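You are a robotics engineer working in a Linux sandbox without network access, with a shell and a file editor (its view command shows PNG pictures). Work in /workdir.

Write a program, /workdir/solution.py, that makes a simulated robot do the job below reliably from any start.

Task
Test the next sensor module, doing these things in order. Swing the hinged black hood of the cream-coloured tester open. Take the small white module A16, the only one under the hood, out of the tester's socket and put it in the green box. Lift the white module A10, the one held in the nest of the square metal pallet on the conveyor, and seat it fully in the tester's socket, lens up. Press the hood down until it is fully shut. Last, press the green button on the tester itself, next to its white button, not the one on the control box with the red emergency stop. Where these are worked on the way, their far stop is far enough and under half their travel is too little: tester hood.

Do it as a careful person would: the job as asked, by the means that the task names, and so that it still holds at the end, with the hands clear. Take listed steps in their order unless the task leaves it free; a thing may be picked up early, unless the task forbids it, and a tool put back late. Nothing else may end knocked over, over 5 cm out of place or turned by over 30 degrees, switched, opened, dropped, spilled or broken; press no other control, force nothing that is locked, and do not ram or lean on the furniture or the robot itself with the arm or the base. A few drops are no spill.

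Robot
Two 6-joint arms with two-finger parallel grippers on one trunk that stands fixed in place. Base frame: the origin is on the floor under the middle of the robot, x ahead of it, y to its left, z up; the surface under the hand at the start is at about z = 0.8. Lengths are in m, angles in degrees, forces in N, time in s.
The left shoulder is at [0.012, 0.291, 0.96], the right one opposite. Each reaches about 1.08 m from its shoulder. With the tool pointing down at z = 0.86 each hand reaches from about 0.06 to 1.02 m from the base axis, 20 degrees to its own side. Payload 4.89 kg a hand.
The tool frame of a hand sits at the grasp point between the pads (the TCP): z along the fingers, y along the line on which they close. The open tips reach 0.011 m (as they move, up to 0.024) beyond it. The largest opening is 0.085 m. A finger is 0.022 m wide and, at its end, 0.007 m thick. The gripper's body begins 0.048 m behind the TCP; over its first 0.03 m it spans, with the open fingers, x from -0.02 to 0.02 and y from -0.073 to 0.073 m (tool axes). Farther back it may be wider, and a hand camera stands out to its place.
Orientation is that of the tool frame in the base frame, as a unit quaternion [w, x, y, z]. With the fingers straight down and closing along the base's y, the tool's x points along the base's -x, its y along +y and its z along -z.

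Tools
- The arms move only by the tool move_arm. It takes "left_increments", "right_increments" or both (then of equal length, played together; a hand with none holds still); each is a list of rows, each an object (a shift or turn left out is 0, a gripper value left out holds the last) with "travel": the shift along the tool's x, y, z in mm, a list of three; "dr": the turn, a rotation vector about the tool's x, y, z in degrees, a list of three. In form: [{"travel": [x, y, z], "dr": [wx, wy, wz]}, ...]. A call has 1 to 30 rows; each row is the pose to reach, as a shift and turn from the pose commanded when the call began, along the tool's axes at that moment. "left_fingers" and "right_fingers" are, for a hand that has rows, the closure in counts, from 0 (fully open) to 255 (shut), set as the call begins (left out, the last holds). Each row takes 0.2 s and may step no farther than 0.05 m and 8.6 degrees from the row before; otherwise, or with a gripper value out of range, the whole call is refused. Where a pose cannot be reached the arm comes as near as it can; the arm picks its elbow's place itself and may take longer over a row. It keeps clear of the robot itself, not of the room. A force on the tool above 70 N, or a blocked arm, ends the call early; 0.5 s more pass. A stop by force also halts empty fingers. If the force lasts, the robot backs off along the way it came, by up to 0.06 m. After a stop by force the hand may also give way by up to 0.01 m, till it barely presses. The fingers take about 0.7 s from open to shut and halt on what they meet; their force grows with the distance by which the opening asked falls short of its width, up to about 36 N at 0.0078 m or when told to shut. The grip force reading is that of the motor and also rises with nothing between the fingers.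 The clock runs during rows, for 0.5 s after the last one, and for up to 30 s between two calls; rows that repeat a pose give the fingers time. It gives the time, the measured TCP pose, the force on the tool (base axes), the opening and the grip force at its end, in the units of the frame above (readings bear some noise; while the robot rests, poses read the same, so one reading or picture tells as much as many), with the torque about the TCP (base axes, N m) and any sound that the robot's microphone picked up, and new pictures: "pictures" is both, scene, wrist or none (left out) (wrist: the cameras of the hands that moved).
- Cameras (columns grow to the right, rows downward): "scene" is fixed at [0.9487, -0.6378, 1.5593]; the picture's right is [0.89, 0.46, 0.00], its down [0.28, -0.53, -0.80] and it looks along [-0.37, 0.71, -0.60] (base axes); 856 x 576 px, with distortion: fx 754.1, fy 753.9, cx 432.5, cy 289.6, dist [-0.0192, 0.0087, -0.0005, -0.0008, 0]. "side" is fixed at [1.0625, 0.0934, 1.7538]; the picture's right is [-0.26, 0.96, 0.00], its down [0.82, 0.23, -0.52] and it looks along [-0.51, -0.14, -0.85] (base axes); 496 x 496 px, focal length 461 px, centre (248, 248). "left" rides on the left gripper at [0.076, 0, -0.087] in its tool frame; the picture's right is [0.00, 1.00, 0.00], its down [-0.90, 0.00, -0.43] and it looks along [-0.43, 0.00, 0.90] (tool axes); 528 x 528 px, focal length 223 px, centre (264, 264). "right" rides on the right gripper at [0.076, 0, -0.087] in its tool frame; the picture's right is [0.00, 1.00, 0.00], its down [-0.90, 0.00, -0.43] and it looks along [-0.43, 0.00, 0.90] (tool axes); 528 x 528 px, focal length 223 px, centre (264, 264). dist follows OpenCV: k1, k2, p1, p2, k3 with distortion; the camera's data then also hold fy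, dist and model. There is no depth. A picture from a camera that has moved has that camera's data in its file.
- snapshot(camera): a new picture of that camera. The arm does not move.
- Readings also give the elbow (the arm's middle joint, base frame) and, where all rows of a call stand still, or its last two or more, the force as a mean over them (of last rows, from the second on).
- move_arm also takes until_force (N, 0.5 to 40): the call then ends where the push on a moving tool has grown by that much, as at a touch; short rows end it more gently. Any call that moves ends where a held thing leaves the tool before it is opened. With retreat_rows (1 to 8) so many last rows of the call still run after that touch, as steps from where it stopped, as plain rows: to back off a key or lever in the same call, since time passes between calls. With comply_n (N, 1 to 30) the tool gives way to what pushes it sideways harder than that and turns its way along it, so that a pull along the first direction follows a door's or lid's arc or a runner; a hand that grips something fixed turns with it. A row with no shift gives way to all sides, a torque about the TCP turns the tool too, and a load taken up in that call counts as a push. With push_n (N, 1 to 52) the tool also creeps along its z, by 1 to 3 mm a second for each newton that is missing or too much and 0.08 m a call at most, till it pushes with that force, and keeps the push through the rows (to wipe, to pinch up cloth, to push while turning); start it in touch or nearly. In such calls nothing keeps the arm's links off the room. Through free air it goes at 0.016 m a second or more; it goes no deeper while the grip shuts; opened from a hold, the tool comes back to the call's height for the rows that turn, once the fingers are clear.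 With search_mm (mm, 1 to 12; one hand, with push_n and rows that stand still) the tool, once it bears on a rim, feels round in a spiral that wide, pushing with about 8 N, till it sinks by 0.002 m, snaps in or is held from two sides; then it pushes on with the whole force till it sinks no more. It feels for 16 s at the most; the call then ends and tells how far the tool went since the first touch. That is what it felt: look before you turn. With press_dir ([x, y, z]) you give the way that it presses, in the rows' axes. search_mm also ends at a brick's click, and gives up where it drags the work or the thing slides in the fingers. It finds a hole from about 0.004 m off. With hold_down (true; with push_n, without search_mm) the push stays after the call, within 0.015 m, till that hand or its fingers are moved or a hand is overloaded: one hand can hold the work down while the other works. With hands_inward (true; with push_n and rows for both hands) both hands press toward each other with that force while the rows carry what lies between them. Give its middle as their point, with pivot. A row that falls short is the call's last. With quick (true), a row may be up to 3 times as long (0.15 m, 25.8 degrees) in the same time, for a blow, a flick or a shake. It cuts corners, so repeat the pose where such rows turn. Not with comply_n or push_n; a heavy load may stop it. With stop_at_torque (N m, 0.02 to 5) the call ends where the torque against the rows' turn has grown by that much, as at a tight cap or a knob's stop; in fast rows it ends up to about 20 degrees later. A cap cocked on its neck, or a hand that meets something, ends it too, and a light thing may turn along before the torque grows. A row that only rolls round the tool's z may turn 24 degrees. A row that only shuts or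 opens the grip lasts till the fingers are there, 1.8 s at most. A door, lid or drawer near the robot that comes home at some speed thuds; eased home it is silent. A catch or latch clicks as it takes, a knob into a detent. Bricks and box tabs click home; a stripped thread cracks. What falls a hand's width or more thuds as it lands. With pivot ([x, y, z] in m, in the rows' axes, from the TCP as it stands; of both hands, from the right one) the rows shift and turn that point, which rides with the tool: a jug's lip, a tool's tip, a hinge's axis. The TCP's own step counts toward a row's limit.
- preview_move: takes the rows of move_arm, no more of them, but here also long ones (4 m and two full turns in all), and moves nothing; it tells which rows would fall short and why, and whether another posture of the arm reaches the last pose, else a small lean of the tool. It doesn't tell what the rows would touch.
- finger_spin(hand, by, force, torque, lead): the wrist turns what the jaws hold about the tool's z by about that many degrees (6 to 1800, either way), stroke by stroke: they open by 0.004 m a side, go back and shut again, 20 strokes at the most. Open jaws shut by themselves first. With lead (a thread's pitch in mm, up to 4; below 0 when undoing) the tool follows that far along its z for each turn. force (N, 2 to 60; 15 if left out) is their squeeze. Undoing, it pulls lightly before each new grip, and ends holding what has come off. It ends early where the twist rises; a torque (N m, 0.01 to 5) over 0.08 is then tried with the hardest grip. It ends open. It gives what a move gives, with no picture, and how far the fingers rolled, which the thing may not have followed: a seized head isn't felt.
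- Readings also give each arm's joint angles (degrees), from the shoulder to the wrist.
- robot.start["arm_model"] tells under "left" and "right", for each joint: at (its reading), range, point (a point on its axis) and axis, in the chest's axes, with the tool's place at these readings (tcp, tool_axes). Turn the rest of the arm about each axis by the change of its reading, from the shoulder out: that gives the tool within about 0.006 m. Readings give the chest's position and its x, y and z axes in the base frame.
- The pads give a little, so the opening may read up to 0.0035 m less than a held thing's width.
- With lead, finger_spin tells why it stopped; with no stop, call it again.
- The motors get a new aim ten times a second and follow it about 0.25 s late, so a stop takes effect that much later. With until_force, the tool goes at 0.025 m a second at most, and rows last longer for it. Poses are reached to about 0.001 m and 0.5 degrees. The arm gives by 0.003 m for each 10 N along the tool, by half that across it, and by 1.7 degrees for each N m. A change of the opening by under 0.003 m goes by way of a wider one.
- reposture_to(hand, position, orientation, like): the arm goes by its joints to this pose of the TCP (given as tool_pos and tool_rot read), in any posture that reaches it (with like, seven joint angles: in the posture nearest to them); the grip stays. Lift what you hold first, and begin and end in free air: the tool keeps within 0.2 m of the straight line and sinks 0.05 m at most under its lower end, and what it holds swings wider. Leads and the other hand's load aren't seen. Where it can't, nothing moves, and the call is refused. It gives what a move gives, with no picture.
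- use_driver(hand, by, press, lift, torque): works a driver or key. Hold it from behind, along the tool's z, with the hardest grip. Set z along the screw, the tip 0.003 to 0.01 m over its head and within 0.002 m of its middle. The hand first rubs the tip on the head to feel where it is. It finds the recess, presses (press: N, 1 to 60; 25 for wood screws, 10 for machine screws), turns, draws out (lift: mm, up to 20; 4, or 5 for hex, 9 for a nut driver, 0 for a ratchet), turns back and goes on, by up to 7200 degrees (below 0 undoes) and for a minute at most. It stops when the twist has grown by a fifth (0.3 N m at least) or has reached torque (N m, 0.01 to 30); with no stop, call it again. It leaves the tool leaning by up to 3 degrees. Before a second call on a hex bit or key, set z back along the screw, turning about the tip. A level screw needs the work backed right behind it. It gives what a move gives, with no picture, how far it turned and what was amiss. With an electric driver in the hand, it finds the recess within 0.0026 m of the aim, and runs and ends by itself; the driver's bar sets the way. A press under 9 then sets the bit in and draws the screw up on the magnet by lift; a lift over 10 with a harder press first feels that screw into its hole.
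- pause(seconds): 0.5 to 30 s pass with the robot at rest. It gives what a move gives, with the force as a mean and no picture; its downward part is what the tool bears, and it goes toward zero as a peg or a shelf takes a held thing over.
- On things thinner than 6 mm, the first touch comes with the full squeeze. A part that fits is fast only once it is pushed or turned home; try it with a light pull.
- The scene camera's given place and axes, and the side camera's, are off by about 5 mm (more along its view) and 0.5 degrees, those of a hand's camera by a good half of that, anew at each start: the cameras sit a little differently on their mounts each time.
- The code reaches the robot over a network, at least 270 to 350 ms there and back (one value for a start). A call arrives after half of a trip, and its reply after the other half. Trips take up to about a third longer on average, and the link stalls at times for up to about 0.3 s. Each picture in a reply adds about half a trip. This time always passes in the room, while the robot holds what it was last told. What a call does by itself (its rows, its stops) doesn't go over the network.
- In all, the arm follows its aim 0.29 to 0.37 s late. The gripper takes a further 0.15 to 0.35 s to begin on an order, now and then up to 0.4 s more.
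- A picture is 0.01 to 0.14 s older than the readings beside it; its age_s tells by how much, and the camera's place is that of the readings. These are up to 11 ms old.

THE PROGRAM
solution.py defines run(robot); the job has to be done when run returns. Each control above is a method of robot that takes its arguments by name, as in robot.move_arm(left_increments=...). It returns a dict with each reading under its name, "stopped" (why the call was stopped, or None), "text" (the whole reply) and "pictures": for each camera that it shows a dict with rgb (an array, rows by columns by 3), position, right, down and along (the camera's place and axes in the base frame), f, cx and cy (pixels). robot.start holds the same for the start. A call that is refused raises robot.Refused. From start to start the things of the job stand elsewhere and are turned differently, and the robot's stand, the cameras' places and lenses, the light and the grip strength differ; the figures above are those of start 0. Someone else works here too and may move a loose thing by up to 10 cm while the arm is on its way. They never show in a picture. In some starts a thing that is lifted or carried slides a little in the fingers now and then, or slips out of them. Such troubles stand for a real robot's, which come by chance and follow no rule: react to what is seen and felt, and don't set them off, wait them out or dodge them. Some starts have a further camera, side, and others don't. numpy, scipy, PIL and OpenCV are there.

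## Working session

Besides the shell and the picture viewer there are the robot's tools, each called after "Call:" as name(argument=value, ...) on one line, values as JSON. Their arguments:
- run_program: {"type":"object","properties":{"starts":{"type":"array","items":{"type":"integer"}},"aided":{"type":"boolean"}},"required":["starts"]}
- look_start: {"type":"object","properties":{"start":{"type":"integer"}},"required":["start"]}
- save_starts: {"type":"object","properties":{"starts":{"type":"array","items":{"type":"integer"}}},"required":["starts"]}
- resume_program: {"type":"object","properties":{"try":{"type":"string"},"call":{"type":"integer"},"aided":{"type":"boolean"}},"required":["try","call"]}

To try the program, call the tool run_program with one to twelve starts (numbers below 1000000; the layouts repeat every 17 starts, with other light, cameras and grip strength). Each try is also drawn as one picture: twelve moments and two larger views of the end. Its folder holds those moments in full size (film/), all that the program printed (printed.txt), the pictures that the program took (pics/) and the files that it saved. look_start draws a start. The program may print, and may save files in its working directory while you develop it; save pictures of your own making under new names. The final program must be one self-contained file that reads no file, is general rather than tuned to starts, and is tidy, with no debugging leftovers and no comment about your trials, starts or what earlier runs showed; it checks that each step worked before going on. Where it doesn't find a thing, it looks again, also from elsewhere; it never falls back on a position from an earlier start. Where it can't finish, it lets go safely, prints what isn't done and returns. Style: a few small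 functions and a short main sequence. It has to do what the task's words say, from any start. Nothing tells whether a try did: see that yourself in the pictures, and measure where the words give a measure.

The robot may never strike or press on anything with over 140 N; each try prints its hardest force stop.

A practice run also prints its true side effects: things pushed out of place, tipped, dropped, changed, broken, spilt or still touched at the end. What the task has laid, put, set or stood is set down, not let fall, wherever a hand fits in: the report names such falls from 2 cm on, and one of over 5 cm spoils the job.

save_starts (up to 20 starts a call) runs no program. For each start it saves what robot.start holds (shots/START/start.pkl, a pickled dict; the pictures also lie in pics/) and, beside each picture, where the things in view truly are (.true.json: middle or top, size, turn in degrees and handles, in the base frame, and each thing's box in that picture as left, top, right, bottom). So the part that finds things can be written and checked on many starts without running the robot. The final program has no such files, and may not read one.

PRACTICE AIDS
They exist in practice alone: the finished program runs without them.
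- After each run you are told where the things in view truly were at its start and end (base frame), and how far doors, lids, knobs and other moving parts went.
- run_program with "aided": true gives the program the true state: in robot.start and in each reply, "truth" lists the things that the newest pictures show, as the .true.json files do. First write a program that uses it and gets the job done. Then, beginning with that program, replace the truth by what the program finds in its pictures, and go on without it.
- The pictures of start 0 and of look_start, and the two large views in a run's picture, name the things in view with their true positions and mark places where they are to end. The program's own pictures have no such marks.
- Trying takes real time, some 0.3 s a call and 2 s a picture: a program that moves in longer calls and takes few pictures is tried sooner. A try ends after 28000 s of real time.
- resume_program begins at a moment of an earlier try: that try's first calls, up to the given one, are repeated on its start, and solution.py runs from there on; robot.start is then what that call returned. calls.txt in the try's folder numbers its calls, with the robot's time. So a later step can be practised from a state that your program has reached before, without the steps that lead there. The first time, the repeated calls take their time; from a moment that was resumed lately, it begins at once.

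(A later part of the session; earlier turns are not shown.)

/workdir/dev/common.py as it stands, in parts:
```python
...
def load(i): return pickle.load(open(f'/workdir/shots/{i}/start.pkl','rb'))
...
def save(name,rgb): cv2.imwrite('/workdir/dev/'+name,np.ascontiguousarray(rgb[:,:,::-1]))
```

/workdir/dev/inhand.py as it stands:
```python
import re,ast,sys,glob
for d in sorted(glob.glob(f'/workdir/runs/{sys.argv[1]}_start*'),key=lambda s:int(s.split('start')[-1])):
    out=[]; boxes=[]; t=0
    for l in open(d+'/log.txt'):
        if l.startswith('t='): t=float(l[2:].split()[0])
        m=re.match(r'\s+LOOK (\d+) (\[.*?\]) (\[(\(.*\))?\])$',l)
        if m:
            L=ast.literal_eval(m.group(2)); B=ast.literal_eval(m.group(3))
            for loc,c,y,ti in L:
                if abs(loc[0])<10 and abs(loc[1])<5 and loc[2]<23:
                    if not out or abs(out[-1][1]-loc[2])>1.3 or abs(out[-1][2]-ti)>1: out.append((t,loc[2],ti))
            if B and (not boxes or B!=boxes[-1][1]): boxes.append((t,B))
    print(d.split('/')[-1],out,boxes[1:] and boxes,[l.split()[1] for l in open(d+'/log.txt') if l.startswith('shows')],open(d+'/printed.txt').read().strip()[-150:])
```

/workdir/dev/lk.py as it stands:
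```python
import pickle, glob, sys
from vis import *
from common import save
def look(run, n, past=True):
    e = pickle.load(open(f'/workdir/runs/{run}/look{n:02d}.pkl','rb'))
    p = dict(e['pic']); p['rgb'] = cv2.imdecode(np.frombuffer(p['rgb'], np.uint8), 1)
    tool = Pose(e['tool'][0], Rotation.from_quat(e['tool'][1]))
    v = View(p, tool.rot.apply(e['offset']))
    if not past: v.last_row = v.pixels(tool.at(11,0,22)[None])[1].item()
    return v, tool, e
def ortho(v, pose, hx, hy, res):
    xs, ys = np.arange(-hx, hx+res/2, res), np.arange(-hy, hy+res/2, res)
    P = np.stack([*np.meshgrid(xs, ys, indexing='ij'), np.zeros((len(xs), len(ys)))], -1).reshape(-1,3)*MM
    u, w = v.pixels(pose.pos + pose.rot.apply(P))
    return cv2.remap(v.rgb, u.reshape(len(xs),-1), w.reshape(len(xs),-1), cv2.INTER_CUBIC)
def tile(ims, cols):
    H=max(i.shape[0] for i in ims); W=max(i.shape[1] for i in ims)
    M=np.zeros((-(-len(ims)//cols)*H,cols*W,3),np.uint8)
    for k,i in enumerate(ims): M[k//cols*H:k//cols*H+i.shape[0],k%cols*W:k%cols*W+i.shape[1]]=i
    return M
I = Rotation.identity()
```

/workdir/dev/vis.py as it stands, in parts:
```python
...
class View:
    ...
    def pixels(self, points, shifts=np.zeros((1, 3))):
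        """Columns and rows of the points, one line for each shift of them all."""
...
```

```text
truly, at the end (base frame, m): tester hood middle [0.696, -0.055, 0.879], turned to 105.0 degrees (shut 0.0, open 105.0); green pass box middle [0.376, 0.084, 0.817], turned -136.0 degrees; sensor module middle [0.51, -0.063, 0.857], turned -89.0 degrees; tester socket top [0.622, -0.055, 0.844], turned -90.0 degrees; test button middle [0.492, -0.105, 0.843], slid to -0.0 (shut 0.0, open 0.003); emergency stop button middle [0.51, -0.322, 0.881], slid to 0.0 (shut 0.0, open 0.007); trim dial middle [0.5, -0.018, 0.849], turned to 0.0 degrees (shut -90.0, open 90.0); store button middle [0.492, -0.072, 0.843], slid to -0.0 (shut 0.0, open 0.003); nest switch middle [0.545, -0.2, 0.861], turned to 0.0 degrees (shut 0.0, open 90.0); feed button middle [0.494, -0.255, 0.855], slid to -0.0 (shut 0.0, open 0.003); main switch middle [0.6, -0.322, 0.862], turned to 90.0 degrees (shut 0.0, open 90.0); sensor module middle [0.519, 0.073, 0.819], turned -89.0 degrees; return button middle [0.494, -0.202, 0.855], slid to -0.0 (shut 0.0, open 0.003); black module tray middle [0.545, 0.128, 0.807], turned -89.0 degrees; sensor module middle [0.518, 0.127, 0.819], turned -89.0 degrees; sensor module middle [0.571, 0.183, 0.819], turned -89.0 degrees
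truly, parts that move: tester hood turns from 0 (shut) to 105 (open) degrees: -0 at the start, -0 to 105 on the way, 105 at the end; test button slides from 0 (shut) to 3 (open) mm: -0 at the start, -0 to -0 on the way, -0 at the end; nest switch turns from 0 (shut) to 90 (open) degrees: 0 at the start, 0 to 0 on the way, 0 at the end; return button slides from 0 (shut) to 3 (open) mm: -0 at the start, -0 to -0 on the way, -0 at the end; emergency stop button slides from 0 (shut) to 7 (open) mm: 0 at the start, 0 to 0 on the way, 0 at the end; feed button slides from 0 (shut) to 3 (open) mm: -0 at the start, -0 to -0 on the way, -0 at the end; main switch turns from 0 (shut) to 90 (open) degrees: 90 at the start, 90 to 90 on the way, 90 at the end; store button slides from 0 (shut) to 3 (open) mm: -0 at the start, -0 to -0 on the way, -0 at the end
Not done: LOST

start 15: the program ran to its end; ended at 117 s after 57 calls; force stops 0; side effects: none; picture: runs/008_start15/film.png
truly, at the start (base frame, m): tester hood middle [0.618, -0.055, 0.868], turned to -0.0 degrees (shut 0.0, open 105.0); green pass box middle [0.346, 0.009, 0.817], turned -99.0 degrees; sensor module middle [0.839, 0.318, 0.963], turned -90.0 degrees; tester socket top [0.622, -0.055, 0.844], turned -90.0 degrees; test button middle [0.492, -0.105, 0.843], slid to -0.0 (shut 0.0, open 0.003); emergency stop button middle [0.51, -0.322, 0.881], slid to 0.0 (shut 0.0, open 0.007); feed button middle [0.494, -0.255, 0.855], slid to -0.0 (shut 0.0, open 0.003); nest switch middle [0.545, -0.2, 0.861], turned to 0.0 degrees (shut 0.0, open 90.0); return button middle [0.494, -0.202, 0.855], slid to -0.0 (shut 0.0, open 0.003); sensor module middle [0.518, 0.127, 0.819],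 turned -89.0 degrees; sensor module middle [0.517, 0.181, 0.819], turned -89.0 degrees; main switch middle [0.6, -0.322, 0.862], turned to 90.0 degrees (shut 0.0, open 90.0); trim dial middle [0.5, -0.018, 0.849], turned to 0.0 degrees (shut -90.0, open 90.0); sensor module middle [0.519, 0.073, 0.819], turned -89.0 degrees; sensor module middle [0.571, 0.183, 0.819], turned -89.0 degrees; black module tray middle [0.545, 0.128, 0.807], turned -89.0 degrees
truly, at the end (base frame, m): tester hood middle [0.696, -0.055, 0.879], turned to 105.0 degrees (shut 0.0, open 105.0); green pass box middle [0.346, 0.009, 0.817], turned -99.0 degrees; sensor module middle [0.621, -0.056, 0.858], turned -90.0 degrees; tester socket top [0.622, -0.055, 0.844], turned -90.0 degrees; test button middle [0.492, -0.105, 0.843], slid to -0.0 (shut 0.0, open 0.003); trim dial middle [0.5, -0.018, 0.849], turned to 0.0 degrees (shut -90.0, open 90.0); store button middle [0.492, -0.072, 0.843], slid to -0.0 (shut 0.0, open 0.003); emergency stop button middle [0.51, -0.322, 0.881], slid to 0.0 (shut 0.0, open 0.007); nest switch middle [0.545, -0.2, 0.861], turned to 0.0 degrees (shut 0.0, open 90.0); sensor module middle [0.519, 0.073, 0.819], turned -89.0 degrees; return button middle [0.494, -0.202, 0.855], slid to -0.0 (shut 0.0, open 0.003); feed button middle [0.494, -0.255, 0.855], slid to -0.0 (shut 0.0, open 0.003); main switch middle [0.6, -0.322, 0.862], turned to 90.0 degrees (shut 0.0, open 90.0); black module tray middle [0.545, 0.128, 0.807], turned -89.0 degrees; sensor module middle [0.518, 0.127, 0.819], turned -89.0 degrees; sensor module middle [0.571, 0.183, 0.819], turned -89.0 degrees
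truly, parts that move: tester hood turns from 0 (shut) to 105 (open) degrees: -0 at the start, -0 to 105 on the way, 105 at the end; test button slides from 0 (shut) to 3 (open) mm: -0 at the start, -0 to -0 on the way, -0 at the end; emergency stop button slides from 0 (shut) to 7 (open) mm: 0 at the start, 0 to 0 on the way, 0 at the end; feed button slides from 0 (shut) to 3 (open) mm: -0 at the start, -0 to -0 on the way, -0 at the end; nest switch turns from 0 (shut) to 90 (open) degrees: 0 at the start, 0 to 0 on the way, 0 at the end; return button slides from 0 (shut) to 3 (open) mm: -0 at the start, -0 to -0 on the way, -0 at the end; main switch turns from 0 (shut) to 90 (open) degrees: 90 at the start, 90 to 90 on the way, 90 at the end; trim dial turns from -90 (shut) to 90 (open) degrees: 0 at the start, 0 to 0 on the way, 0 at the end
done

start 16: the program ran to its end; ended at 100 s after 44 calls; force stops 0; side effects: none; picture: runs/008_start16/film.png
truly, at the start (base frame, m): tester hood middle [0.618, -0.055, 0.868], turned to -0.0 degrees (shut 0.0, open 105.0); green pass box middle [0.345, -0.067, 0.817], turned 67.0 degrees; sensor module middle [0.839, 0.318, 0.963], turned -90.0 degrees; tester socket top [0.622, -0.055, 0.844], turned -90.0 degrees; test button middle [0.492, -0.105, 0.843], slid to -0.0 (shut 0.0, open 0.003); main switch middle [0.6, -0.322, 0.862], turned to 90.0 degrees (shut 0.0, open 90.0); emergency stop button middle [0.51, -0.322, 0.881], slid to 0.0 (shut 0.0, open 0.007); sensor module middle [0.517, 0.181, 0.819], turned -89.0 degrees; sensor module middle [0.518, 0.127, 0.819], turned -89.0 degrees; feed button middle [0.494, -0.255, 0.855], slid to -0.0 (shut 0.0, open 0.003); nest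 switch middle [0.545, -0.2, 0.861], turned to 0.0 degrees (shut 0.0, open 90.0); sensor module middle [0.571, 0.183, 0.819], turned -89.0 degrees; red reject box middle [0.534, -0.525, 0.817], turned -93.0 degrees; black module tray middle [0.545, 0.128, 0.807], turned -89.0 degrees; sensor module middle [0.519, 0.073, 0.819], turned -89.0 degrees; return button middle [0.494, -0.202, 0.855], slid to -0.0 (shut 0.0, open 0.003)
truly, at the end (base frame, m): tester hood middle [0.696, -0.055, 0.879], turned to 105.0 degrees (shut 0.0, open 105.0); sensor module middle [0.346, -0.068, 0.818], turned -90.0 degrees; green pass box middle [0.345, -0.067, 0.817], turned 67.0 degrees; sensor module middle [0.839, 0.318, 0.963], turned -90.0 degrees; tester socket top [0.622, -0.055, 0.844], turned -90.0 degrees; test button middle [0.492, -0.105, 0.843], slid to -0.0 (shut 0.0, open 0.003); nest jaw middle [0.846, 0.287, 0.943], slid to 0.0048 (shut 0.0, open 0.006); worn lens sleeve middle [0.891, 0.334, 0.949], turned -90.0 degrees; workpiece pallet middle [0.871, 0.322, 0.926], turned -90.0 degrees; opener finger middle [0.924, 0.273, 0.99], slid to 0.0079 (shut 0.0, open 0.008); pallet stopper middle [0.838, 0.322, 0.881], slid to -0.0 (shut 0.0, open 0.012); emergency stop button middle [0.51, -0.322, 0.881], slid to 0.0 (shut 0.0, open 0.007); feed button middle [0.494, -0.255, 0.855], slid to -0.0 (shut 0.0, open 0.003); main switch middle [0.6, -0.322, 0.862], turned to 90.0 degrees (shut 0.0, open 90.0); return button middle [0.494, -0.202, 0.855], slid to -0.0 (shut 0.0, open 0.003); nest switch middle [0.545, -0.2, 0.861], turned to 0.0 degrees (shut 0.0, open 90.0)
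truly, parts that move: tester hood turns from 0 (shut) to 105 (open) degrees: -0 at the start, -0 to 105 on the way, 105 at the end; test button slides from 0 (shut) to 3 (open) mm: -0 at the start, -0 to -0 on the way, -0 at the end; main switch turns from 0 (shut) to 90 (open) degrees: 90 at the start, 90 to 90 on the way, 90 at the end; emergency stop button slides from 0 (shut) to 7 (open) mm: 0 at the start, 0 to 0 on the way, 0 at the end; feed button slides from 0 (shut) to 3 (open) mm: -0 at the start, -0 to -0 on the way, -0 at the end; nest switch turns from 0 (shut) to 90 (open) degrees: 0 at the start, 0 to 0 on the way, 0 at the end; return button slides from 0 (shut) to 3 (open) mm: -0 at the start, -0 to -0 on the way, -0 at the end; trim dial turns from -90 (shut) to 90 (open) degrees: 0 at the start, 0 to 0 on the way, 0 at the end
Not done: bad grip

start 1: the program ran to its end; ended at 62 s after 30 calls; force stops 0; side effects: none; picture: runs/008_start1/film.png
truly, at the start (base frame, m): tester hood middle [0.618, -0.055, 0.868], turned to -0.0 degrees (shut 0.0, open 105.0); green pass box middle [0.295, -0.025, 0.817], turned -168.0 degrees; sensor module middle [0.839, 0.318, 0.963], turned -90.0 degrees; tester socket top [0.622, -0.055, 0.844], turned -90.0 degrees; test button middle [0.492, -0.105, 0.843], slid to -0.0 (shut 0.0, open 0.003); nest switch middle [0.545, -0.2, 0.861], turned to 0.0 degrees (shut 0.0, open 90.0); return button middle [0.494, -0.202, 0.855], slid to -0.0 (shut 0.0, open 0.003); emergency stop button middle [0.51, -0.322, 0.881], slid to 0.0 (shut 0.0, open 0.007); feed button middle [0.494, -0.255, 0.855], slid to -0.0 (shut 0.0, open 0.003); main switch middle [0.6, -0.322, 0.862],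 turned to 90.0 degrees (shut 0.0, open 90.0); store button middle [0.492, -0.072, 0.843], slid to -0.0 (shut 0.0, open 0.003); sensor module middle [0.517, 0.181, 0.819], turned -89.0 degrees; trim dial middle [0.5, -0.018, 0.849], turned to 0.0 degrees (shut -90.0, open 90.0); sensor module middle [0.518, 0.127, 0.819], turned -89.0 degrees; sensor module middle [0.571, 0.183, 0.819], turned -89.0 degrees; sensor module middle [0.519, 0.073, 0.819], turned -89.0 degrees
truly, at the end (base frame, m): tester hood middle [0.696, -0.055, 0.879], turned to 105.0 degrees (shut 0.0, open 105.0); sensor module middle [0.431, -0.258, 0.814], turned -90.0 degrees; green pass box middle [0.295, -0.025, 0.817], turned -168.0 degrees; sensor module middle [0.839, 0.318, 0.963], turned -90.0 degrees; tester socket top [0.622, -0.055, 0.844], turned -90.0 degrees; test button middle [0.492, -0.105, 0.843], slid to -0.0 (shut 0.0, open 0.003); feed button middle [0.494, -0.255, 0.855], slid to -0.0 (shut 0.0, open 0.003); return button middle [0.494, -0.202, 0.855], slid to -0.0 (shut 0.0, open 0.003); emergency stop button middle [0.51, -0.322, 0.881], slid to 0.0 (shut 0.0, open 0.007); nest switch middle [0.545, -0.2, 0.861], turned to 0.0 degrees (shut 0.0, open 90.0); main switch middle [0.6, -0.322, 0.862], turned to 90.0 degrees (shut 0.0, open 90.0); store button middle [0.492, -0.072, 0.843], slid to -0.0 (shut 0.0, open 0.003); trim dial middle [0.5, -0.018, 0.849], turned to 0.0 degrees (shut -90.0, open 90.0); red reject box middle [0.534, -0.525, 0.817], turned -93.0 degrees; lens sleeve middle [0.502, 0.606, 0.815], turned -90.0 degrees; blue module tray middle [0.54, 0.465, 0.807], turned -93.0 degrees
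truly, parts that move: tester hood turns from 0 (shut) to 105 (open) degrees: -0 at the start, -0 to 105 on the way, 105 at the end; test button slides from 0 (shut) to 3 (open) mm: -0 at the start, -0 to -0 on the way, -0 at the end; nest switch turns from 0 (shut) to 90 (open) degrees: 0 at the start, 0 to 0 on the way, 0 at the end; return button slides from 0 (shut) to 3 (open) mm: -0 at the start, -0 to -0 on the way, -0 at the end; emergency stop button slides from 0 (shut) to 7 (open) mm: 0 at the start, 0 to 0 on the way, 0 at the end; feed button slides from 0 (shut) to 3 (open) mm: -0 at the start, -0 to -0 on the way, -0 at the end; main switch turns from 0 (shut) to 90 (open) degrees: 90 at the start, 90 to 90 on the way, 90 at the end; store button slides from 0 (shut) to 3 (open) mm: -0 at the start, -0 to -0 on the way, -0 at the end
Not done: LOST

start 3: the program ran to its end; ended at 119 s after 58 calls; force stops 0; side effects: none; picture: runs/008_start3/film.png
truly, at the start (base frame, m): tester hood middle [0.618, -0.005, 0.868], turned to -0.0 degrees (shut 0.0, open 105.0); green pass box middle [0.28, 0.079, 0.817], turned -143.0 degrees; sensor module middle [0.839, 0.368, 0.963], turned -90.0 degrees; tester socket top [0.622, -0.005, 0.844], turned -90.0 degrees; test button middle [0.492, -0.055, 0.843], slid to -0.0 (shut 0.0, open 0.003); nest switch middle [0.545, -0.15, 0.861], turned to 0.0 degrees (shut 0.0, open 90.0); emergency stop button middle [0.51, -0.272, 0.881], slid to 0.0 (shut 0.0, open 0.007); return button middle [0.494, -0.152, 0.855], slid to -0.0 (shut 0.0, open 0.003); feed button middle [0.494, -0.205, 0.855], slid to -0.0 (shut 0.0, open 0.003); main switch middle [0.6, -0.272, 0.862], turned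 to 90.0 degrees (shut 0.0, open 90.0); store button middle [0.492, -0.022, 0.843], slid to -0.0 (shut 0.0, open 0.003); trim dial middle [0.5, 0.032, 0.849], turned to 0.0 degrees (shut -90.0, open 90.0); sensor module middle [0.518, 0.177, 0.819], turned -89.0 degrees; sensor module middle [0.519, 0.123, 0.819], turned -89.0 degrees; sensor module middle [0.517, 0.231, 0.819], turned -89.0 degrees; black module tray middle [0.545, 0.178, 0.807], turned -89.0 degrees
truly, at the end (base frame, m): tester hood middle [0.696, -0.005, 0.879], turned to 105.0 degrees (shut 0.0, open 105.0); green pass box middle [0.28, 0.079, 0.817], turned -143.0 degrees; sensor module middle [0.621, -0.006, 0.86], turned -90.0 degrees; tester socket top [0.622, -0.005, 0.844], turned -90.0 degrees; test button middle [0.492, -0.055, 0.843], slid to -0.0 (shut 0.0, open 0.003); trim dial middle [0.5, 0.032, 0.849], turned to 0.0 degrees (shut -90.0, open 90.0); store button middle [0.492, -0.022, 0.843], slid to -0.0 (shut 0.0, open 0.003); emergency stop button middle [0.51, -0.272, 0.881], slid to 0.0 (shut 0.0, open 0.007); nest switch middle [0.545, -0.15, 0.861], turned to 0.0 degrees (shut 0.0, open 90.0); sensor module middle [0.519, 0.123, 0.819], turned -89.0 degrees; return button middle [0.494, -0.152, 0.855], slid to -0.0 (shut 0.0, open 0.003); feed button middle [0.494, -0.205, 0.855], slid to -0.0 (shut 0.0, open 0.003); main switch middle [0.6, -0.272, 0.862], turned to 90.0 degrees (shut 0.0, open 90.0); black module tray middle [0.545, 0.178, 0.807], turned -89.0 degrees; sensor module middle [0.518, 0.177, 0.819], turned -89.0 degrees; sensor module middle [0.571, 0.233, 0.819], turned -89.0 degrees
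truly, parts that move: tester hood turns from 0 (shut) to 105 (open) degrees: -0 at the start, -0 to 105 on the way, 105 at the end; test button slides from 0 (shut) to 3 (open) mm: -0 at the start, -0 to -0 on the way, -0 at the end; nest switch turns from 0 (shut) to 90 (open) degrees: 0 at the start, 0 to 0 on the way, 0 at the end; emergency stop button slides from 0 (shut) to 7 (open) mm: 0 at the start, 0 to 0 on the way, 0 at the end; return button slides from 0 (shut) to 3 (open) mm: -0 at the start, -0 to -0 on the way, -0 at the end; feed button slides from 0 (shut) to 3 (open) mm: -0 at the start, -0 to -0 on the way, -0 at the end; main switch turns from 0 (shut) to 90 (open) degrees: 90 at the start, 90 to 90 on the way, 90 at the end; store button slides from 0 (shut) to 3 (open) mm: -0 at the start, -0 to -0 on the way, -0 at the end
done

start 7: the program ran to its end; ended at 122 s after 63 calls; force stops 0; side effects: module is still touched; picture: runs/008_start7/film.png
truly, at the start (base frame, m): tester hood middle [0.618, -0.005, 0.868], turned to -0.0 degrees (shut 0.0, open 105.0); green pass box middle [0.273, 0.058, 0.817], turned -109.0 degrees; sensor module middle [0.839, 0.368, 0.963], turned -90.0 degrees; tester socket top [0.622, -0.005, 0.844], turned -90.0 degrees; test button middle [0.492, -0.055, 0.843], slid to -0.0 (shut 0.0, open 0.003); nest switch middle [0.545, -0.15, 0.861], turned to 0.0 degrees (shut 0.0, open 90.0); emergency stop button middle [0.51, -0.272, 0.881], slid to 0.0 (shut 0.0, open 0.007); return button middle [0.494, -0.152, 0.855], slid to -0.0 (shut 0.0, open 0.003); feed button middle [0.494, -0.205, 0.855], slid to -0.0 (shut 0.0, open 0.003); main switch middle [0.6, -0.272, 0.862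], turned to 90.0 degrees (shut 0.0, open 90.0); store button middle [0.492, -0.022, 0.843], slid to -0.0 (shut 0.0, open 0.003); trim dial middle [0.5, 0.032, 0.849], turned to 0.0 degrees (shut -90.0, open 90.0); sensor module middle [0.517, 0.231, 0.819], turned -88.0 degrees; sensor module middle [0.518, 0.177, 0.819], turned -88.0 degrees; sensor module middle [0.519, 0.123, 0.819], turned -88.0 degrees; sensor module middle [0.571, 0.233, 0.819], turned -88.0 degrees
truly, at the end (base frame, m): tester hood middle [0.696, -0.005, 0.879], turned to 105.0 degrees (shut 0.0, open 105.0); sensor module middle [0.121, -0.219, 0.811], turned -90.0 degrees; green pass box middle [0.273, 0.058, 0.817], turned -109.0 degrees; sensor module middle [0.623, -0.006, 0.858], turned -90.0 degrees; tester socket top [0.622, -0.005, 0.844], turned -90.0 degrees; test button middle [0.492, -0.055, 0.843], slid to -0.0 (shut 0.0, open 0.003); trim dial middle [0.5, 0.032, 0.849], turned to 0.0 degrees (shut -90.0, open 90.0); store button middle [0.492, -0.022, 0.843], slid to -0.0 (shut 0.0, open 0.003); nest switch middle [0.545, -0.15, 0.861], turned to 0.0 degrees (shut 0.0, open 90.0); sensor module middle [0.519, 0.123, 0.819], turned -88.0 degrees; return button middle [0.494, -0.152, 0.855], slid to -0.0 (shut 0.0, open 0.003); black module tray middle [0.545, 0.178, 0.807], turned -88.0 degrees; emergency stop button middle [0.51, -0.272, 0.881], slid to 0.0 (shut 0.0, open 0.007); sensor module middle [0.518, 0.177, 0.819], turned -88.0 degrees; feed button middle [0.494, -0.205, 0.855], slid to -0.0 (shut 0.0, open 0.003); main switch middle [0.6, -0.272, 0.862], turned to 90.0 degrees (shut 0.0, open 90.0)
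truly, parts that move: tester hood turns from 0 (shut) to 105 (open) degrees: -0 at the start, -0 to 105 on the way, 105 at the end; test button slides from 0 (shut) to 3 (open) mm: -0 at the start, -0 to -0 on the way, -0 at the end; nest switch turns from 0 (shut) to 90 (open) degrees: 0 at the start, 0 to 0 on the way, 0 at the end; emergency stop button slides from 0 (shut) to 7 (open) mm: 0 at the start, 0 to 0 on the way, 0 at the end; return button slides from 0 (shut) to 3 (open) mm: -0 at the start, -0 to -0 on the way, -0 at the end; feed button slides from 0 (shut) to 3 (open) mm: -0 at the start, -0 to -0 on the way, -0 at the end; main switch turns from 0 (shut) to 90 (open) degrees: 90 at the start, 90 to 90 on the way, 90 at the end; store button slides from 0 (shut) to 3 (open) mm: -0 at the start, -0 to -0 on the way, -0 at the end
done
```

```bash
cd /workdir/dev; python3 inhand.py 008
```

```text
008_start1 [(47.2, 13.2, 0)] [] ['0.34'] Not done: LOST
008_start3 [(48.0, 13.6, 0), (101.4, 15.2, 2)] [] ['0.45', '0.41', '0.92'] done
008_start7 [(47.0, 13.1, 0)] [] ['0.36', '0.95', '0.96'] done
008_start8 [(47.3, 13.4, 0)] [] ['0.43', '0.90', '0.91'] done
008_start9 [(48.7, 13.4, 1)] [] ['0.39', '0.97', '0.97'] done
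008_start10 [(47.5, 13.9, 0), (90.7, 12.6, 0)] [] ['0.39', '0.44', '0.46'] Not done: not seated
008_start11 [(49.2, 13.2, 1)] [] ['0.34', '0.97', '0.92'] done
008_start12 [(47.3, 13.4, 0)] [] ['0.46'] Not done: LOST
008_start13 [(48.3, 13.4, 0), (94.8, 17.1, 1)] [] ['0.38'] Not done: LOST
008_start14 [(45.9, 13.4, 0)] [] ['0.34'] Not done: LOST
008_start15 [(48.2, 13.3, 0)] [] ['0.34', '0.98', '0.96'] done
008_start16 [(49.2, 13.7, 0), (93.9, 8.8, 0)] [] ['0.35'] Not done: bad grip
```

```bash
cd /workdir/runs; f() { cut -c1-$1 | sed 's/\[(\[0\.[0-9]*, -\?0\.[0-9]*, 0.817\], -\?[0-9.]*)\]//'; }; for s in 1 7 12; do echo == $s; grep -A12 "LOOK 4 scene" 008_start$s/log.txt | grep -v "LOOK" | f 150; done; echo == 12; sed -n '/NEST/,$p' 008_start12/log.txt | tail -9 | f 220;  echo == 13; sed -n '/NEST/,$p' 008_start13/log.txt | tail -14 | f 220; echo == 14;  tail -9 008_start14/log.txt | f 200; echo == 16; sed -n '/NEST/,$p' 008_start16/log.txt | f 200; echo == 10; tail -14 008_start10/log.txt | f 260; echo == 3;  tail -11 008_start3/log.txt | f 260
```

```text
== 1
  FIT ['BOX'] [ 0.4022 -0.2318  0.8   ] yaw 32.7 score 0.33
t=52.0 r [ 0.4322 -0.2318  0.89  ] err [-1.   1.1 -2.4] [-0.1  0.1  0.2] F [-0.5, 0.6, 0.5] w 0.0341  
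  FIT ['BOX'] [ 0.4315 -0.2586  0.8   ] yaw -32.2 score 0.18
t=55.0 r [ 0.4315 -0.2586  0.88  ] err [-0.7  0.3 -1.6] [-0.1  0.1  0.2] F [0.0, -0.3, -0.7] w 0.0  
t=58.3 r [ 0.4315 -0.2586  0.88  ] err [-0.7  0.4 -1.6] [-0.1  0.1  0.2] F [0.2, -0.1, -0.1] w 0.0854  
t=61.0 r [ 0.4315 -0.2586  0.92  ] err [-1.4  0.4 -1.3] [-0.1  0.1  0.2] F [-0.2, 0.0, 0.8] w 0.0854  
== 7
  FIT ['BOX'] [ 0.2391 -0.1757  0.8   ] yaw -70.4 score 0.52
t=51.9 r [ 0.2691 -0.1757  0.89  ] err [-1.3 -1.2 -0.6] [0. 0. 0.] F [0.8, -0.5, 0.3] w 0.0342  
  FIT ['BOX'] [ 0.1404 -0.1114  0.8   ] yaw 10.9 score 0.34
t=55.6 r [ 0.1404 -0.1114  0.88  ] err [-2.5 -0.5 -2.2] [0. 0. 0.] F [0.8, 0.1, -0.8] w 0.0342  
  FIT ['BOX'] [ 0.1139 -0.2711  0.8   ] yaw 5.6 score 0.29
t=58.7 r [ 0.1139 -0.2711  0.88  ] err [ 8.1 52.   1.9] [0. 0. 0.] F [-0.5, -0.1, -0.3] w 0.0342  
== 12
  FIT ['BOX'] [ 0.3602 -0.3433  0.8   ] yaw 37.3 score 0.37
t=52.5 r [ 0.3902 -0.3433  0.89  ] err [ 0.5  1.9 -1.8] [-0.   0.1  0.2] F [0.2, -0.1, 0.1] w 0.0341  
  FIT ['BOX'] [ 0.3403 -0.333   0.8   ] yaw 17.3 score 0.15
t=55.8 r [ 0.3403 -0.333   0.88  ] err [-0.2  0.8 -1.4] [-0.   0.1  0.2] F [-0.6, 0.5, 0.1] w 0.0341  
  FIT ['BOX'] [ 0.3028 -0.316   0.8   ] yaw 86.5 score 0.20
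t=59.0 r [ 0.3028 -0.316   0.88  ] err [ 0.3 -0.2 -0.5] [-0.   0.1  0.2] F [0.0, 0.6, 0.4] w 0.0341  
== 12
  LOOK 17 [([-2.4, -0.4, 12.8], [0.344, 0.465, 0.872], -91.0, 0)] 
t=103.9 l [0.342  0.0251 0.884 ] err [  0.6 283.4   0.7] [ 0.7  0.2 -0.3] F [0.8, 0.5, 0.0] w 0.0  stopped in row 6 (left hand): the held thing left the tool
  LOOK 18 [([-84.1, 94.1, 74.5], [0.427, 0.403, 0.811], 173.0, 90)] 
t=106.9 l [0.3426 0.3085 0.8847] err [0.2 0.4 0. ] [ 0.1  0.1 -0.1] F [-0.6, -0.1, -0.7] w 0.0851  
  LOOK 19 [([-83.9, 93.7, 74.5], [0.427, 0.403, 0.811], 173.0, 90)] 
t=109.6 l [0.3426 0.3085 0.9247] err [ 0.5 -0.5 -0.8] [ 0.1  0.1 -0.1] F [-0.4, -1.1, -0.5] w 0.0851  
  LOOK 20 [([-83.8, 94.1, 113.7], [0.427, 0.403, 0.811], 173.0, 90)] 
  LOOK 21 scene [([0.301, -0.28, 0.814], -90.0, 0), ([0.427, 0.403, 0.811], 173.0, 90)] 
  SCENE [([0.301, -0.28, 0.814], -90.0, 0), ([0.427, 0.403, 0.811], 173.0, 90)] 
== 13
  LOOK 12 [([-0.5, 0.8, 26.4], [0.839, 0.368, 0.963], -90.0, 0)] 
t=86.3 l [0.8381 0.367  0.973 ] err [-0.3  0.8  0.5] [-0.1 -0.1  0.3] F [0.5, 0.3, -0.5] w 0.0465  
t=88.7 l [0.8381 0.367  0.973 ] err [-0.3  0.9  2.8] [ 0.  -0.2  0.3] F [-0.6, 0.8, 4.1] w 0.0343  
  LOOK 13 [([-1.1, 0.1, 12.8], [0.839, 0.368, 0.963], -90.0, 0)] 
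t=94.8 l [0.3412 0.5144 0.884 ] err [-1.6  0.9 -1.9] [-0.2 -0.   0.2] F [-0.8, 0.4, -0.3] w 0.0343  
  LOOK 14 [([-1.4, -0.2, 17.1], [0.341, 0.515, 0.865], -90.0, 1)] 
t=99.1 l [0.3416 0.0744 0.884 ] err [-0.6 -1.  -0.2] [-0.2 -0.1  0.2] F [-0.3, 0.2, -0.6] w 0.014  
  LOOK 15 [([-36.7, -50.3, 66.1], [0.378, 0.023, 0.818], -90.0, 0), ([-2.0, 5.7, 27.8], [0.343, 0.079, 0.856], -87.0, 2)] 
t=102.2 l [0.3416 0.0744 0.884 ] err [-0.5 -1.  -0.3] [-0.2 -0.1  0.2] F [-0.3, 0.6, 1.0] w 0.0847  
  LOOK 16 [([-36.6, -50.3, 66.0], [0.378, 0.023, 0.818], -90.0, 0), ([40.1, 37.1, 72.5], [0.301, 0.11, 0.811], 138.0, 90)] 
t=105.0 l [0.3416 0.0744 0.924 ] err [-0.2 -0.3  0.5] [-0.2 -0.   0.2] F [-0.2, -0.2, 0.4] w 0.0847  
  LOOK 17 [([-36.4, -50.8, 106.7], [0.378, 0.023, 0.818], -90.0, 0), ([40.3, 36.5, 113.4], [0.301, 0.11, 0.811], 138.0, 90)] 
  LOOK 18 scene [([0.378, 0.023, 0.818], -90.0, 0), ([0.301, 0.11, 0.811], 138.0, 90)] 
  SCENE [([0.378, 0.023, 0.818], -90.0, 0), ([0.301, 0.11, 0.811], 138.0, 90)] 
== 14
  LOOK 18 [([-2.4, 0.0, 13.2], [0.343, 0.022, 0.87], -90.0, 0)] 
t=108.1 l [ 0.6318 -0.0555  0.914 ] err [-0.7  0.5  0.3] [-0.   0.1 -0. ] F [0.8, 0.2, 0.2] w 0.0002  stopped in row 12 (left hand): the held thing left the tool
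  LOOK 19 [([121.0, -8.0, 57.5], [0.51, -0.063, 0.857], -89.0, 29)] 
t=111.1 l [ 0.6311 -0.055   0.9143] err [-0.1 -0.1  0.1] [0. 0. 0.] F [0.2, 0.5, -0.8] w 0.0851  
  LOOK 20 [([120.9, -7.9, 57.6], [0.51, -0.063, 0.857], -89.0, 29)] 
t=113.7 l [ 0.6311 -0.055   0.9543] err [-1.1  0.1  0.7] [0. 0. 0.] F [0.3, -0.2, -0.8] w 0.0851  
  LOOK 21 [([119.8, -8.1, 98.2], [0.51, -0.063, 0.857], -89.0, 29)] 
  LOOK 22 scene [([0.262, -0.65, 0.814], -90.0, 0), ([0.51, -0.063, 0.857], -89.0, 29)] 
  SCENE [([0.262, -0.65, 0.814], -90.0, 0), ([0.51, -0.063, 0.857], -89.0, 29)] 
== 16
  FIT ['NEST'] [0.8398 0.3176 0.949 ] yaw 0.6 score 0.62
t=83.3 l [0.8368 0.3176 1.004 ] err [-0.2 -3.3 -1.1] [ 0.2  0.  -0. ] F [0.2, 0.0, -0.5] w 0.0465  
t=85.1 l [0.8368 0.3176 0.989 ] err [-0.6 -3.3 -1.1] [ 0.2  0.  -0. ] F [-0.1, 0.3, 0.0] w 0.0465  
t=86.8 l [0.8368 0.3176 0.989 ] err [-0.4  0.9  1.1] [ 0.2  0.  -0. ] F [-0.2, -0.6, 0.5] w 0.0465  
t=88.4 l [0.8368 0.3176 0.989 ] err [-0.4  0.8  1. ] [ 0.2  0.  -0. ] F [-0.8, -0.1, -0.1] w 0.0465  
  LOOK 12 [([-2.6, -0.5, 27.0], [0.839, 0.318, 0.963], -90.0, 0)] 
t=91.6 l [0.8368 0.3176 0.973 ] err [ 0.6 -0.9 -1.7] [ 0.2  0.  -0. ] F [-0.2, -0.4, 1.0] w 0.0465  
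t=93.9 l [0.8368 0.3176 0.973 ] err [ 0.6  0.2 -1.2] [ 0.3  0.1 -0. ] F [-0.2, 2.9, 0.1] w 0.0442  
  LOOK 13 [([-1.6, 0.1, 8.8], [0.839, 0.318, 0.963], -90.0, 0)] 
t=97.1 l [0.8368 0.3176 0.973 ] err [ 0.5 -0.8 -1.4] [ 0.2  0.  -0. ] F [0.3, -0.6, 0.3] w 0.0465  
t=99.4 l [0.8368 0.3176 1.013 ] err [ 1.3 -0.  -1.1] [ 0.2  0.  -0. ] F [-0.4, -0.1, -0.1] w 0.0465  
== 10
  LOOK 16 [([243.2, 117.9, 97.6], [0.393, 0.06, 0.818], -90.0, 0), ([-0.8, -0.3, 12.8], [0.637, -0.058, 0.903], -90.0, 0)] 
  LOOK 17 [([243.2, 117.9, 97.6], [0.393, 0.06, 0.818], -90.0, 0), ([-0.8, -0.3, 12.8], [0.637, -0.058, 0.903], -90.0, 0)] 
  FIT ['SOCKET'] [ 0.6227 -0.0549  0.844 ] yaw -0.1 score 0.91
t=109.6 l [ 0.6203 -0.0549  0.886 ] err [ 4.8 -0.2  1.9] [-0.1  0.   0.3] F [-0.5, 0.1, -0.2] w 0.0341  
t=111.3 l [ 0.6203 -0.0549  0.886 ] err [-0.3 -1.6 -0.9] [-0.1  0.   0.3] F [1.1, 1.2, -0.7] w 0.0341  
t=112.9 l [ 0.6203 -0.0549  0.886 ] err [-0.3 -0.2  0.7] [-0.1  0.   0.3] F [0.1, -0.4, -1.2] w 0.0341  
  LOOK 18 [([227.0, 115.2, 68.5], [0.393, 0.06, 0.818], -90.0, 0), ([-1.0, 0.1, 12.7], [0.621, -0.055, 0.874], -90.0, 0)] 
t=116.2 l [ 0.6203 -0.0549  0.864 ] err [-1.6  0.7 10.6] [0.  0.  0.3] F [-1.1, 0.6, 1.2] w 0.0341  stopped in row 9 (left hand): TOUCH
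  LOOK 19 [([225.7, 114.2, 56.6], [0.393, 0.06, 0.818], -90.0, 0), ([-1.3, 0.2, 12.6], [0.62, -0.054, 0.862], -90.0, 0)] 
shows 0.44
t=119.0 l [ 0.6187 -0.0542  0.8746] err [0. 0. 0.] [-0.1  0.   0. ] F [-0.4, 0.6, 0.1] w 0.0438  
t=120.9 l [ 0.6227 -0.0549  0.914 ] err [-0.5  0.1 -0.1] [-0.1  0.  -0.3] F [-0.6, -0.4, -0.7] w 0.0438  
  LOOK 20 [([230.3, 112.7, 95.7], [0.393, 0.06, 0.818], -90.0, 0), ([0.2, 0.9, 54.9], [0.622, -0.054, 0.859], -91.0, 11)] 
shows 0.46
== 3
  FIT ['SOCKET'] [ 0.6224 -0.0051  0.844 ] yaw 0.0 score 0.91
t=109.4 l [ 0.6182 -0.0051  0.886 ] err [-1.1  1.1  0.2] [ 0.   0.  -0.1] F [0.8, -0.2, 0.6] w 0.034  
t=111.0 l [ 0.6182 -0.0051  0.886 ] err [ 0.1 -0.6  0. ] [ 0.   0.  -0.1] F [0.1, -0.9, 0.0] w 0.034  
  LOOK 18 [([338.5, 83.0, 68.0], [0.28, 0.078, 0.818], -90.0, 0), ([-2.7, -0.3, 16.0], [0.621, -0.006, 0.87], -90.0, 2)] 
t=114.1 l [ 0.6182 -0.0051  0.864 ] err [ 1.1 -1.5 13.6] [-0.2 -0.3 -0. ] F [0.4, -0.1, 0.4] w 0.034  stopped in row 9 (left hand): TOUCH
  LOOK 19 [([339.7, 84.8, 57.2], [0.28, 0.078, 0.818], -90.0, 0), ([-2.6, -0.3, 15.6], [0.622, -0.007, 0.862], -90.0, 2)] 
shows 0.41
t=116.8 l [ 0.6193 -0.0066  0.8776] err [-1.  -0.2 -0.1] [ 0.   0.6 -0. ] F [0.0, -0.4, -0.9] w 0.0441  
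t=118.6 l [ 0.6224 -0.0051  0.914 ] err [-0.3  0.  -0.6] [ 0.2  0.2 -0. ] F [-0.7, 0.0, -0.6] w 0.0441  
  LOOK 20 [([341.7, 82.7, 97.1], [0.28, 0.078, 0.818], -90.0, 0), ([0.9, -1.1, 53.4], [0.621, -0.006, 0.86], -90.0, 7)] 
shows 0.92
```

```bash
cd /workdir/dev; cat > t11.py <<'EOF'
from lk import *
ims=[]
for run,n,c in (('007_start3',20,(0.331,0.424,0.811)),('008_start12',19,(0.427,0.403,0.811)),('008_start12',20,(0.427,0.403,0.811)),('008_start13',16,(0.301,0.11,0.811)),('008_start13',17,(0.301,0.11,0.811)),('008_start14',20,(0.51,-0.063,0.857)),('008_start14',21,(0.51,-0.063,0.857)),('008_start13',15,(0.343,0.079,0.856)),('008_start10',20,(0.622,-0.054,0.859))):
    v,tool,e=look(run,n); u,w=[int(a.item()) for a in v.pixels(np.array([c]))]
    im=cv2.copyMakeBorder(v.rgb,60,60,60,60,cv2.BORDER_CONSTANT)[w+15:w+105,u+5:u+115]
    ims.append(cv2.resize(im,None,fx=4.5,fy=4.5,interpolation=cv2.INTER_CUBIC))
save('a.png',tile(ims,3))
EOF
python3 t11.py; python3 - <<'EOF'
import pickle
e=pickle.load(open('/workdir/runs/008_start14/look21.pkl','rb'))
print([t for t in e['truth'] if t['name']=='sensor module'][:1])
EOF
```

```text
[{'name': 'sensor module', 'centre': [0.262, -0.65, 0.814], 'size': [0.034, 0.022, 0.027], 'yaw': -90.0, 'tilt': 0, 'foot_top_z': [0.8, 0.827]}]
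```

View /workdir/dev/a.png

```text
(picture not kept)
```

```bash
cd /workdir/dev; ls; sed -n '/^MODULE/,/^]/p' vis.py; ls ../runs
```

```text
a.png
armmodel.py
ba.py
base.py
cal.py
common.py
dbg.py
e1.py
e2.py
e3.py
e4.py
inhand.py
lk.py
m0.png
m12.png
m6.png
main1.py
main2.py
mont.py
summ.py
t1.py
t10.py
t11.py
t2.py
t3.py
t4.py
t5.py
t6.py
t7.py
t8.py
t9.py
tv.py
tv2.py
tv3.py
vis.py
MODULE = [
    block(-11, 11, -17, 17, 0, 1.6, (40, 80, 45)),
    block(-11.2, -9.6, -12, 13, 0, 1.7, (100, 85, 45)),
    block(-9.6, 10.2, -16.5, 16.5, 1.6, 10.8, WHITE, (120, 116, 112)),
    block(-8, -0.2, 6, 15.5, 10, 10.9, (35, 75, 45)),
    block(-7.5, -0.7, 6.3, 8.3, 10, 11, (120, 115, 55)),
    block(-6, -1.6, 9.8, 14.3, 10, 11.3, BLACK),
    block(3.7, 6.5, 6.5, 14.5, 10, 10.9, (110, 108, 108)),
    block(-0.5, 7, -16, -12.7, 10, 12.5, (40, 70, 130), (30, 40, 70)),
    stud(0, -3.7, 8, 10, 13.5, (130, 126, 120), WHITE),
    stud(0, -3.7, 7, 13, 16, (55, 52, 46)),
    stud(0, -3.7, 5, 16, 26.5, (45, 45, 48), (55, 52, 46)),
]
002_start1
003_start0
004_start0
005_start0
006_start0
006_start2
006_start5
007_start0
007_start2
007_start3
007_start4
007_start6
007_start7
008_start1
008_start10
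008_start11
008_start12
008_start13
008_start14
008_start15
008_start16
008_start3
008_start7
008_start8
008_start9
```

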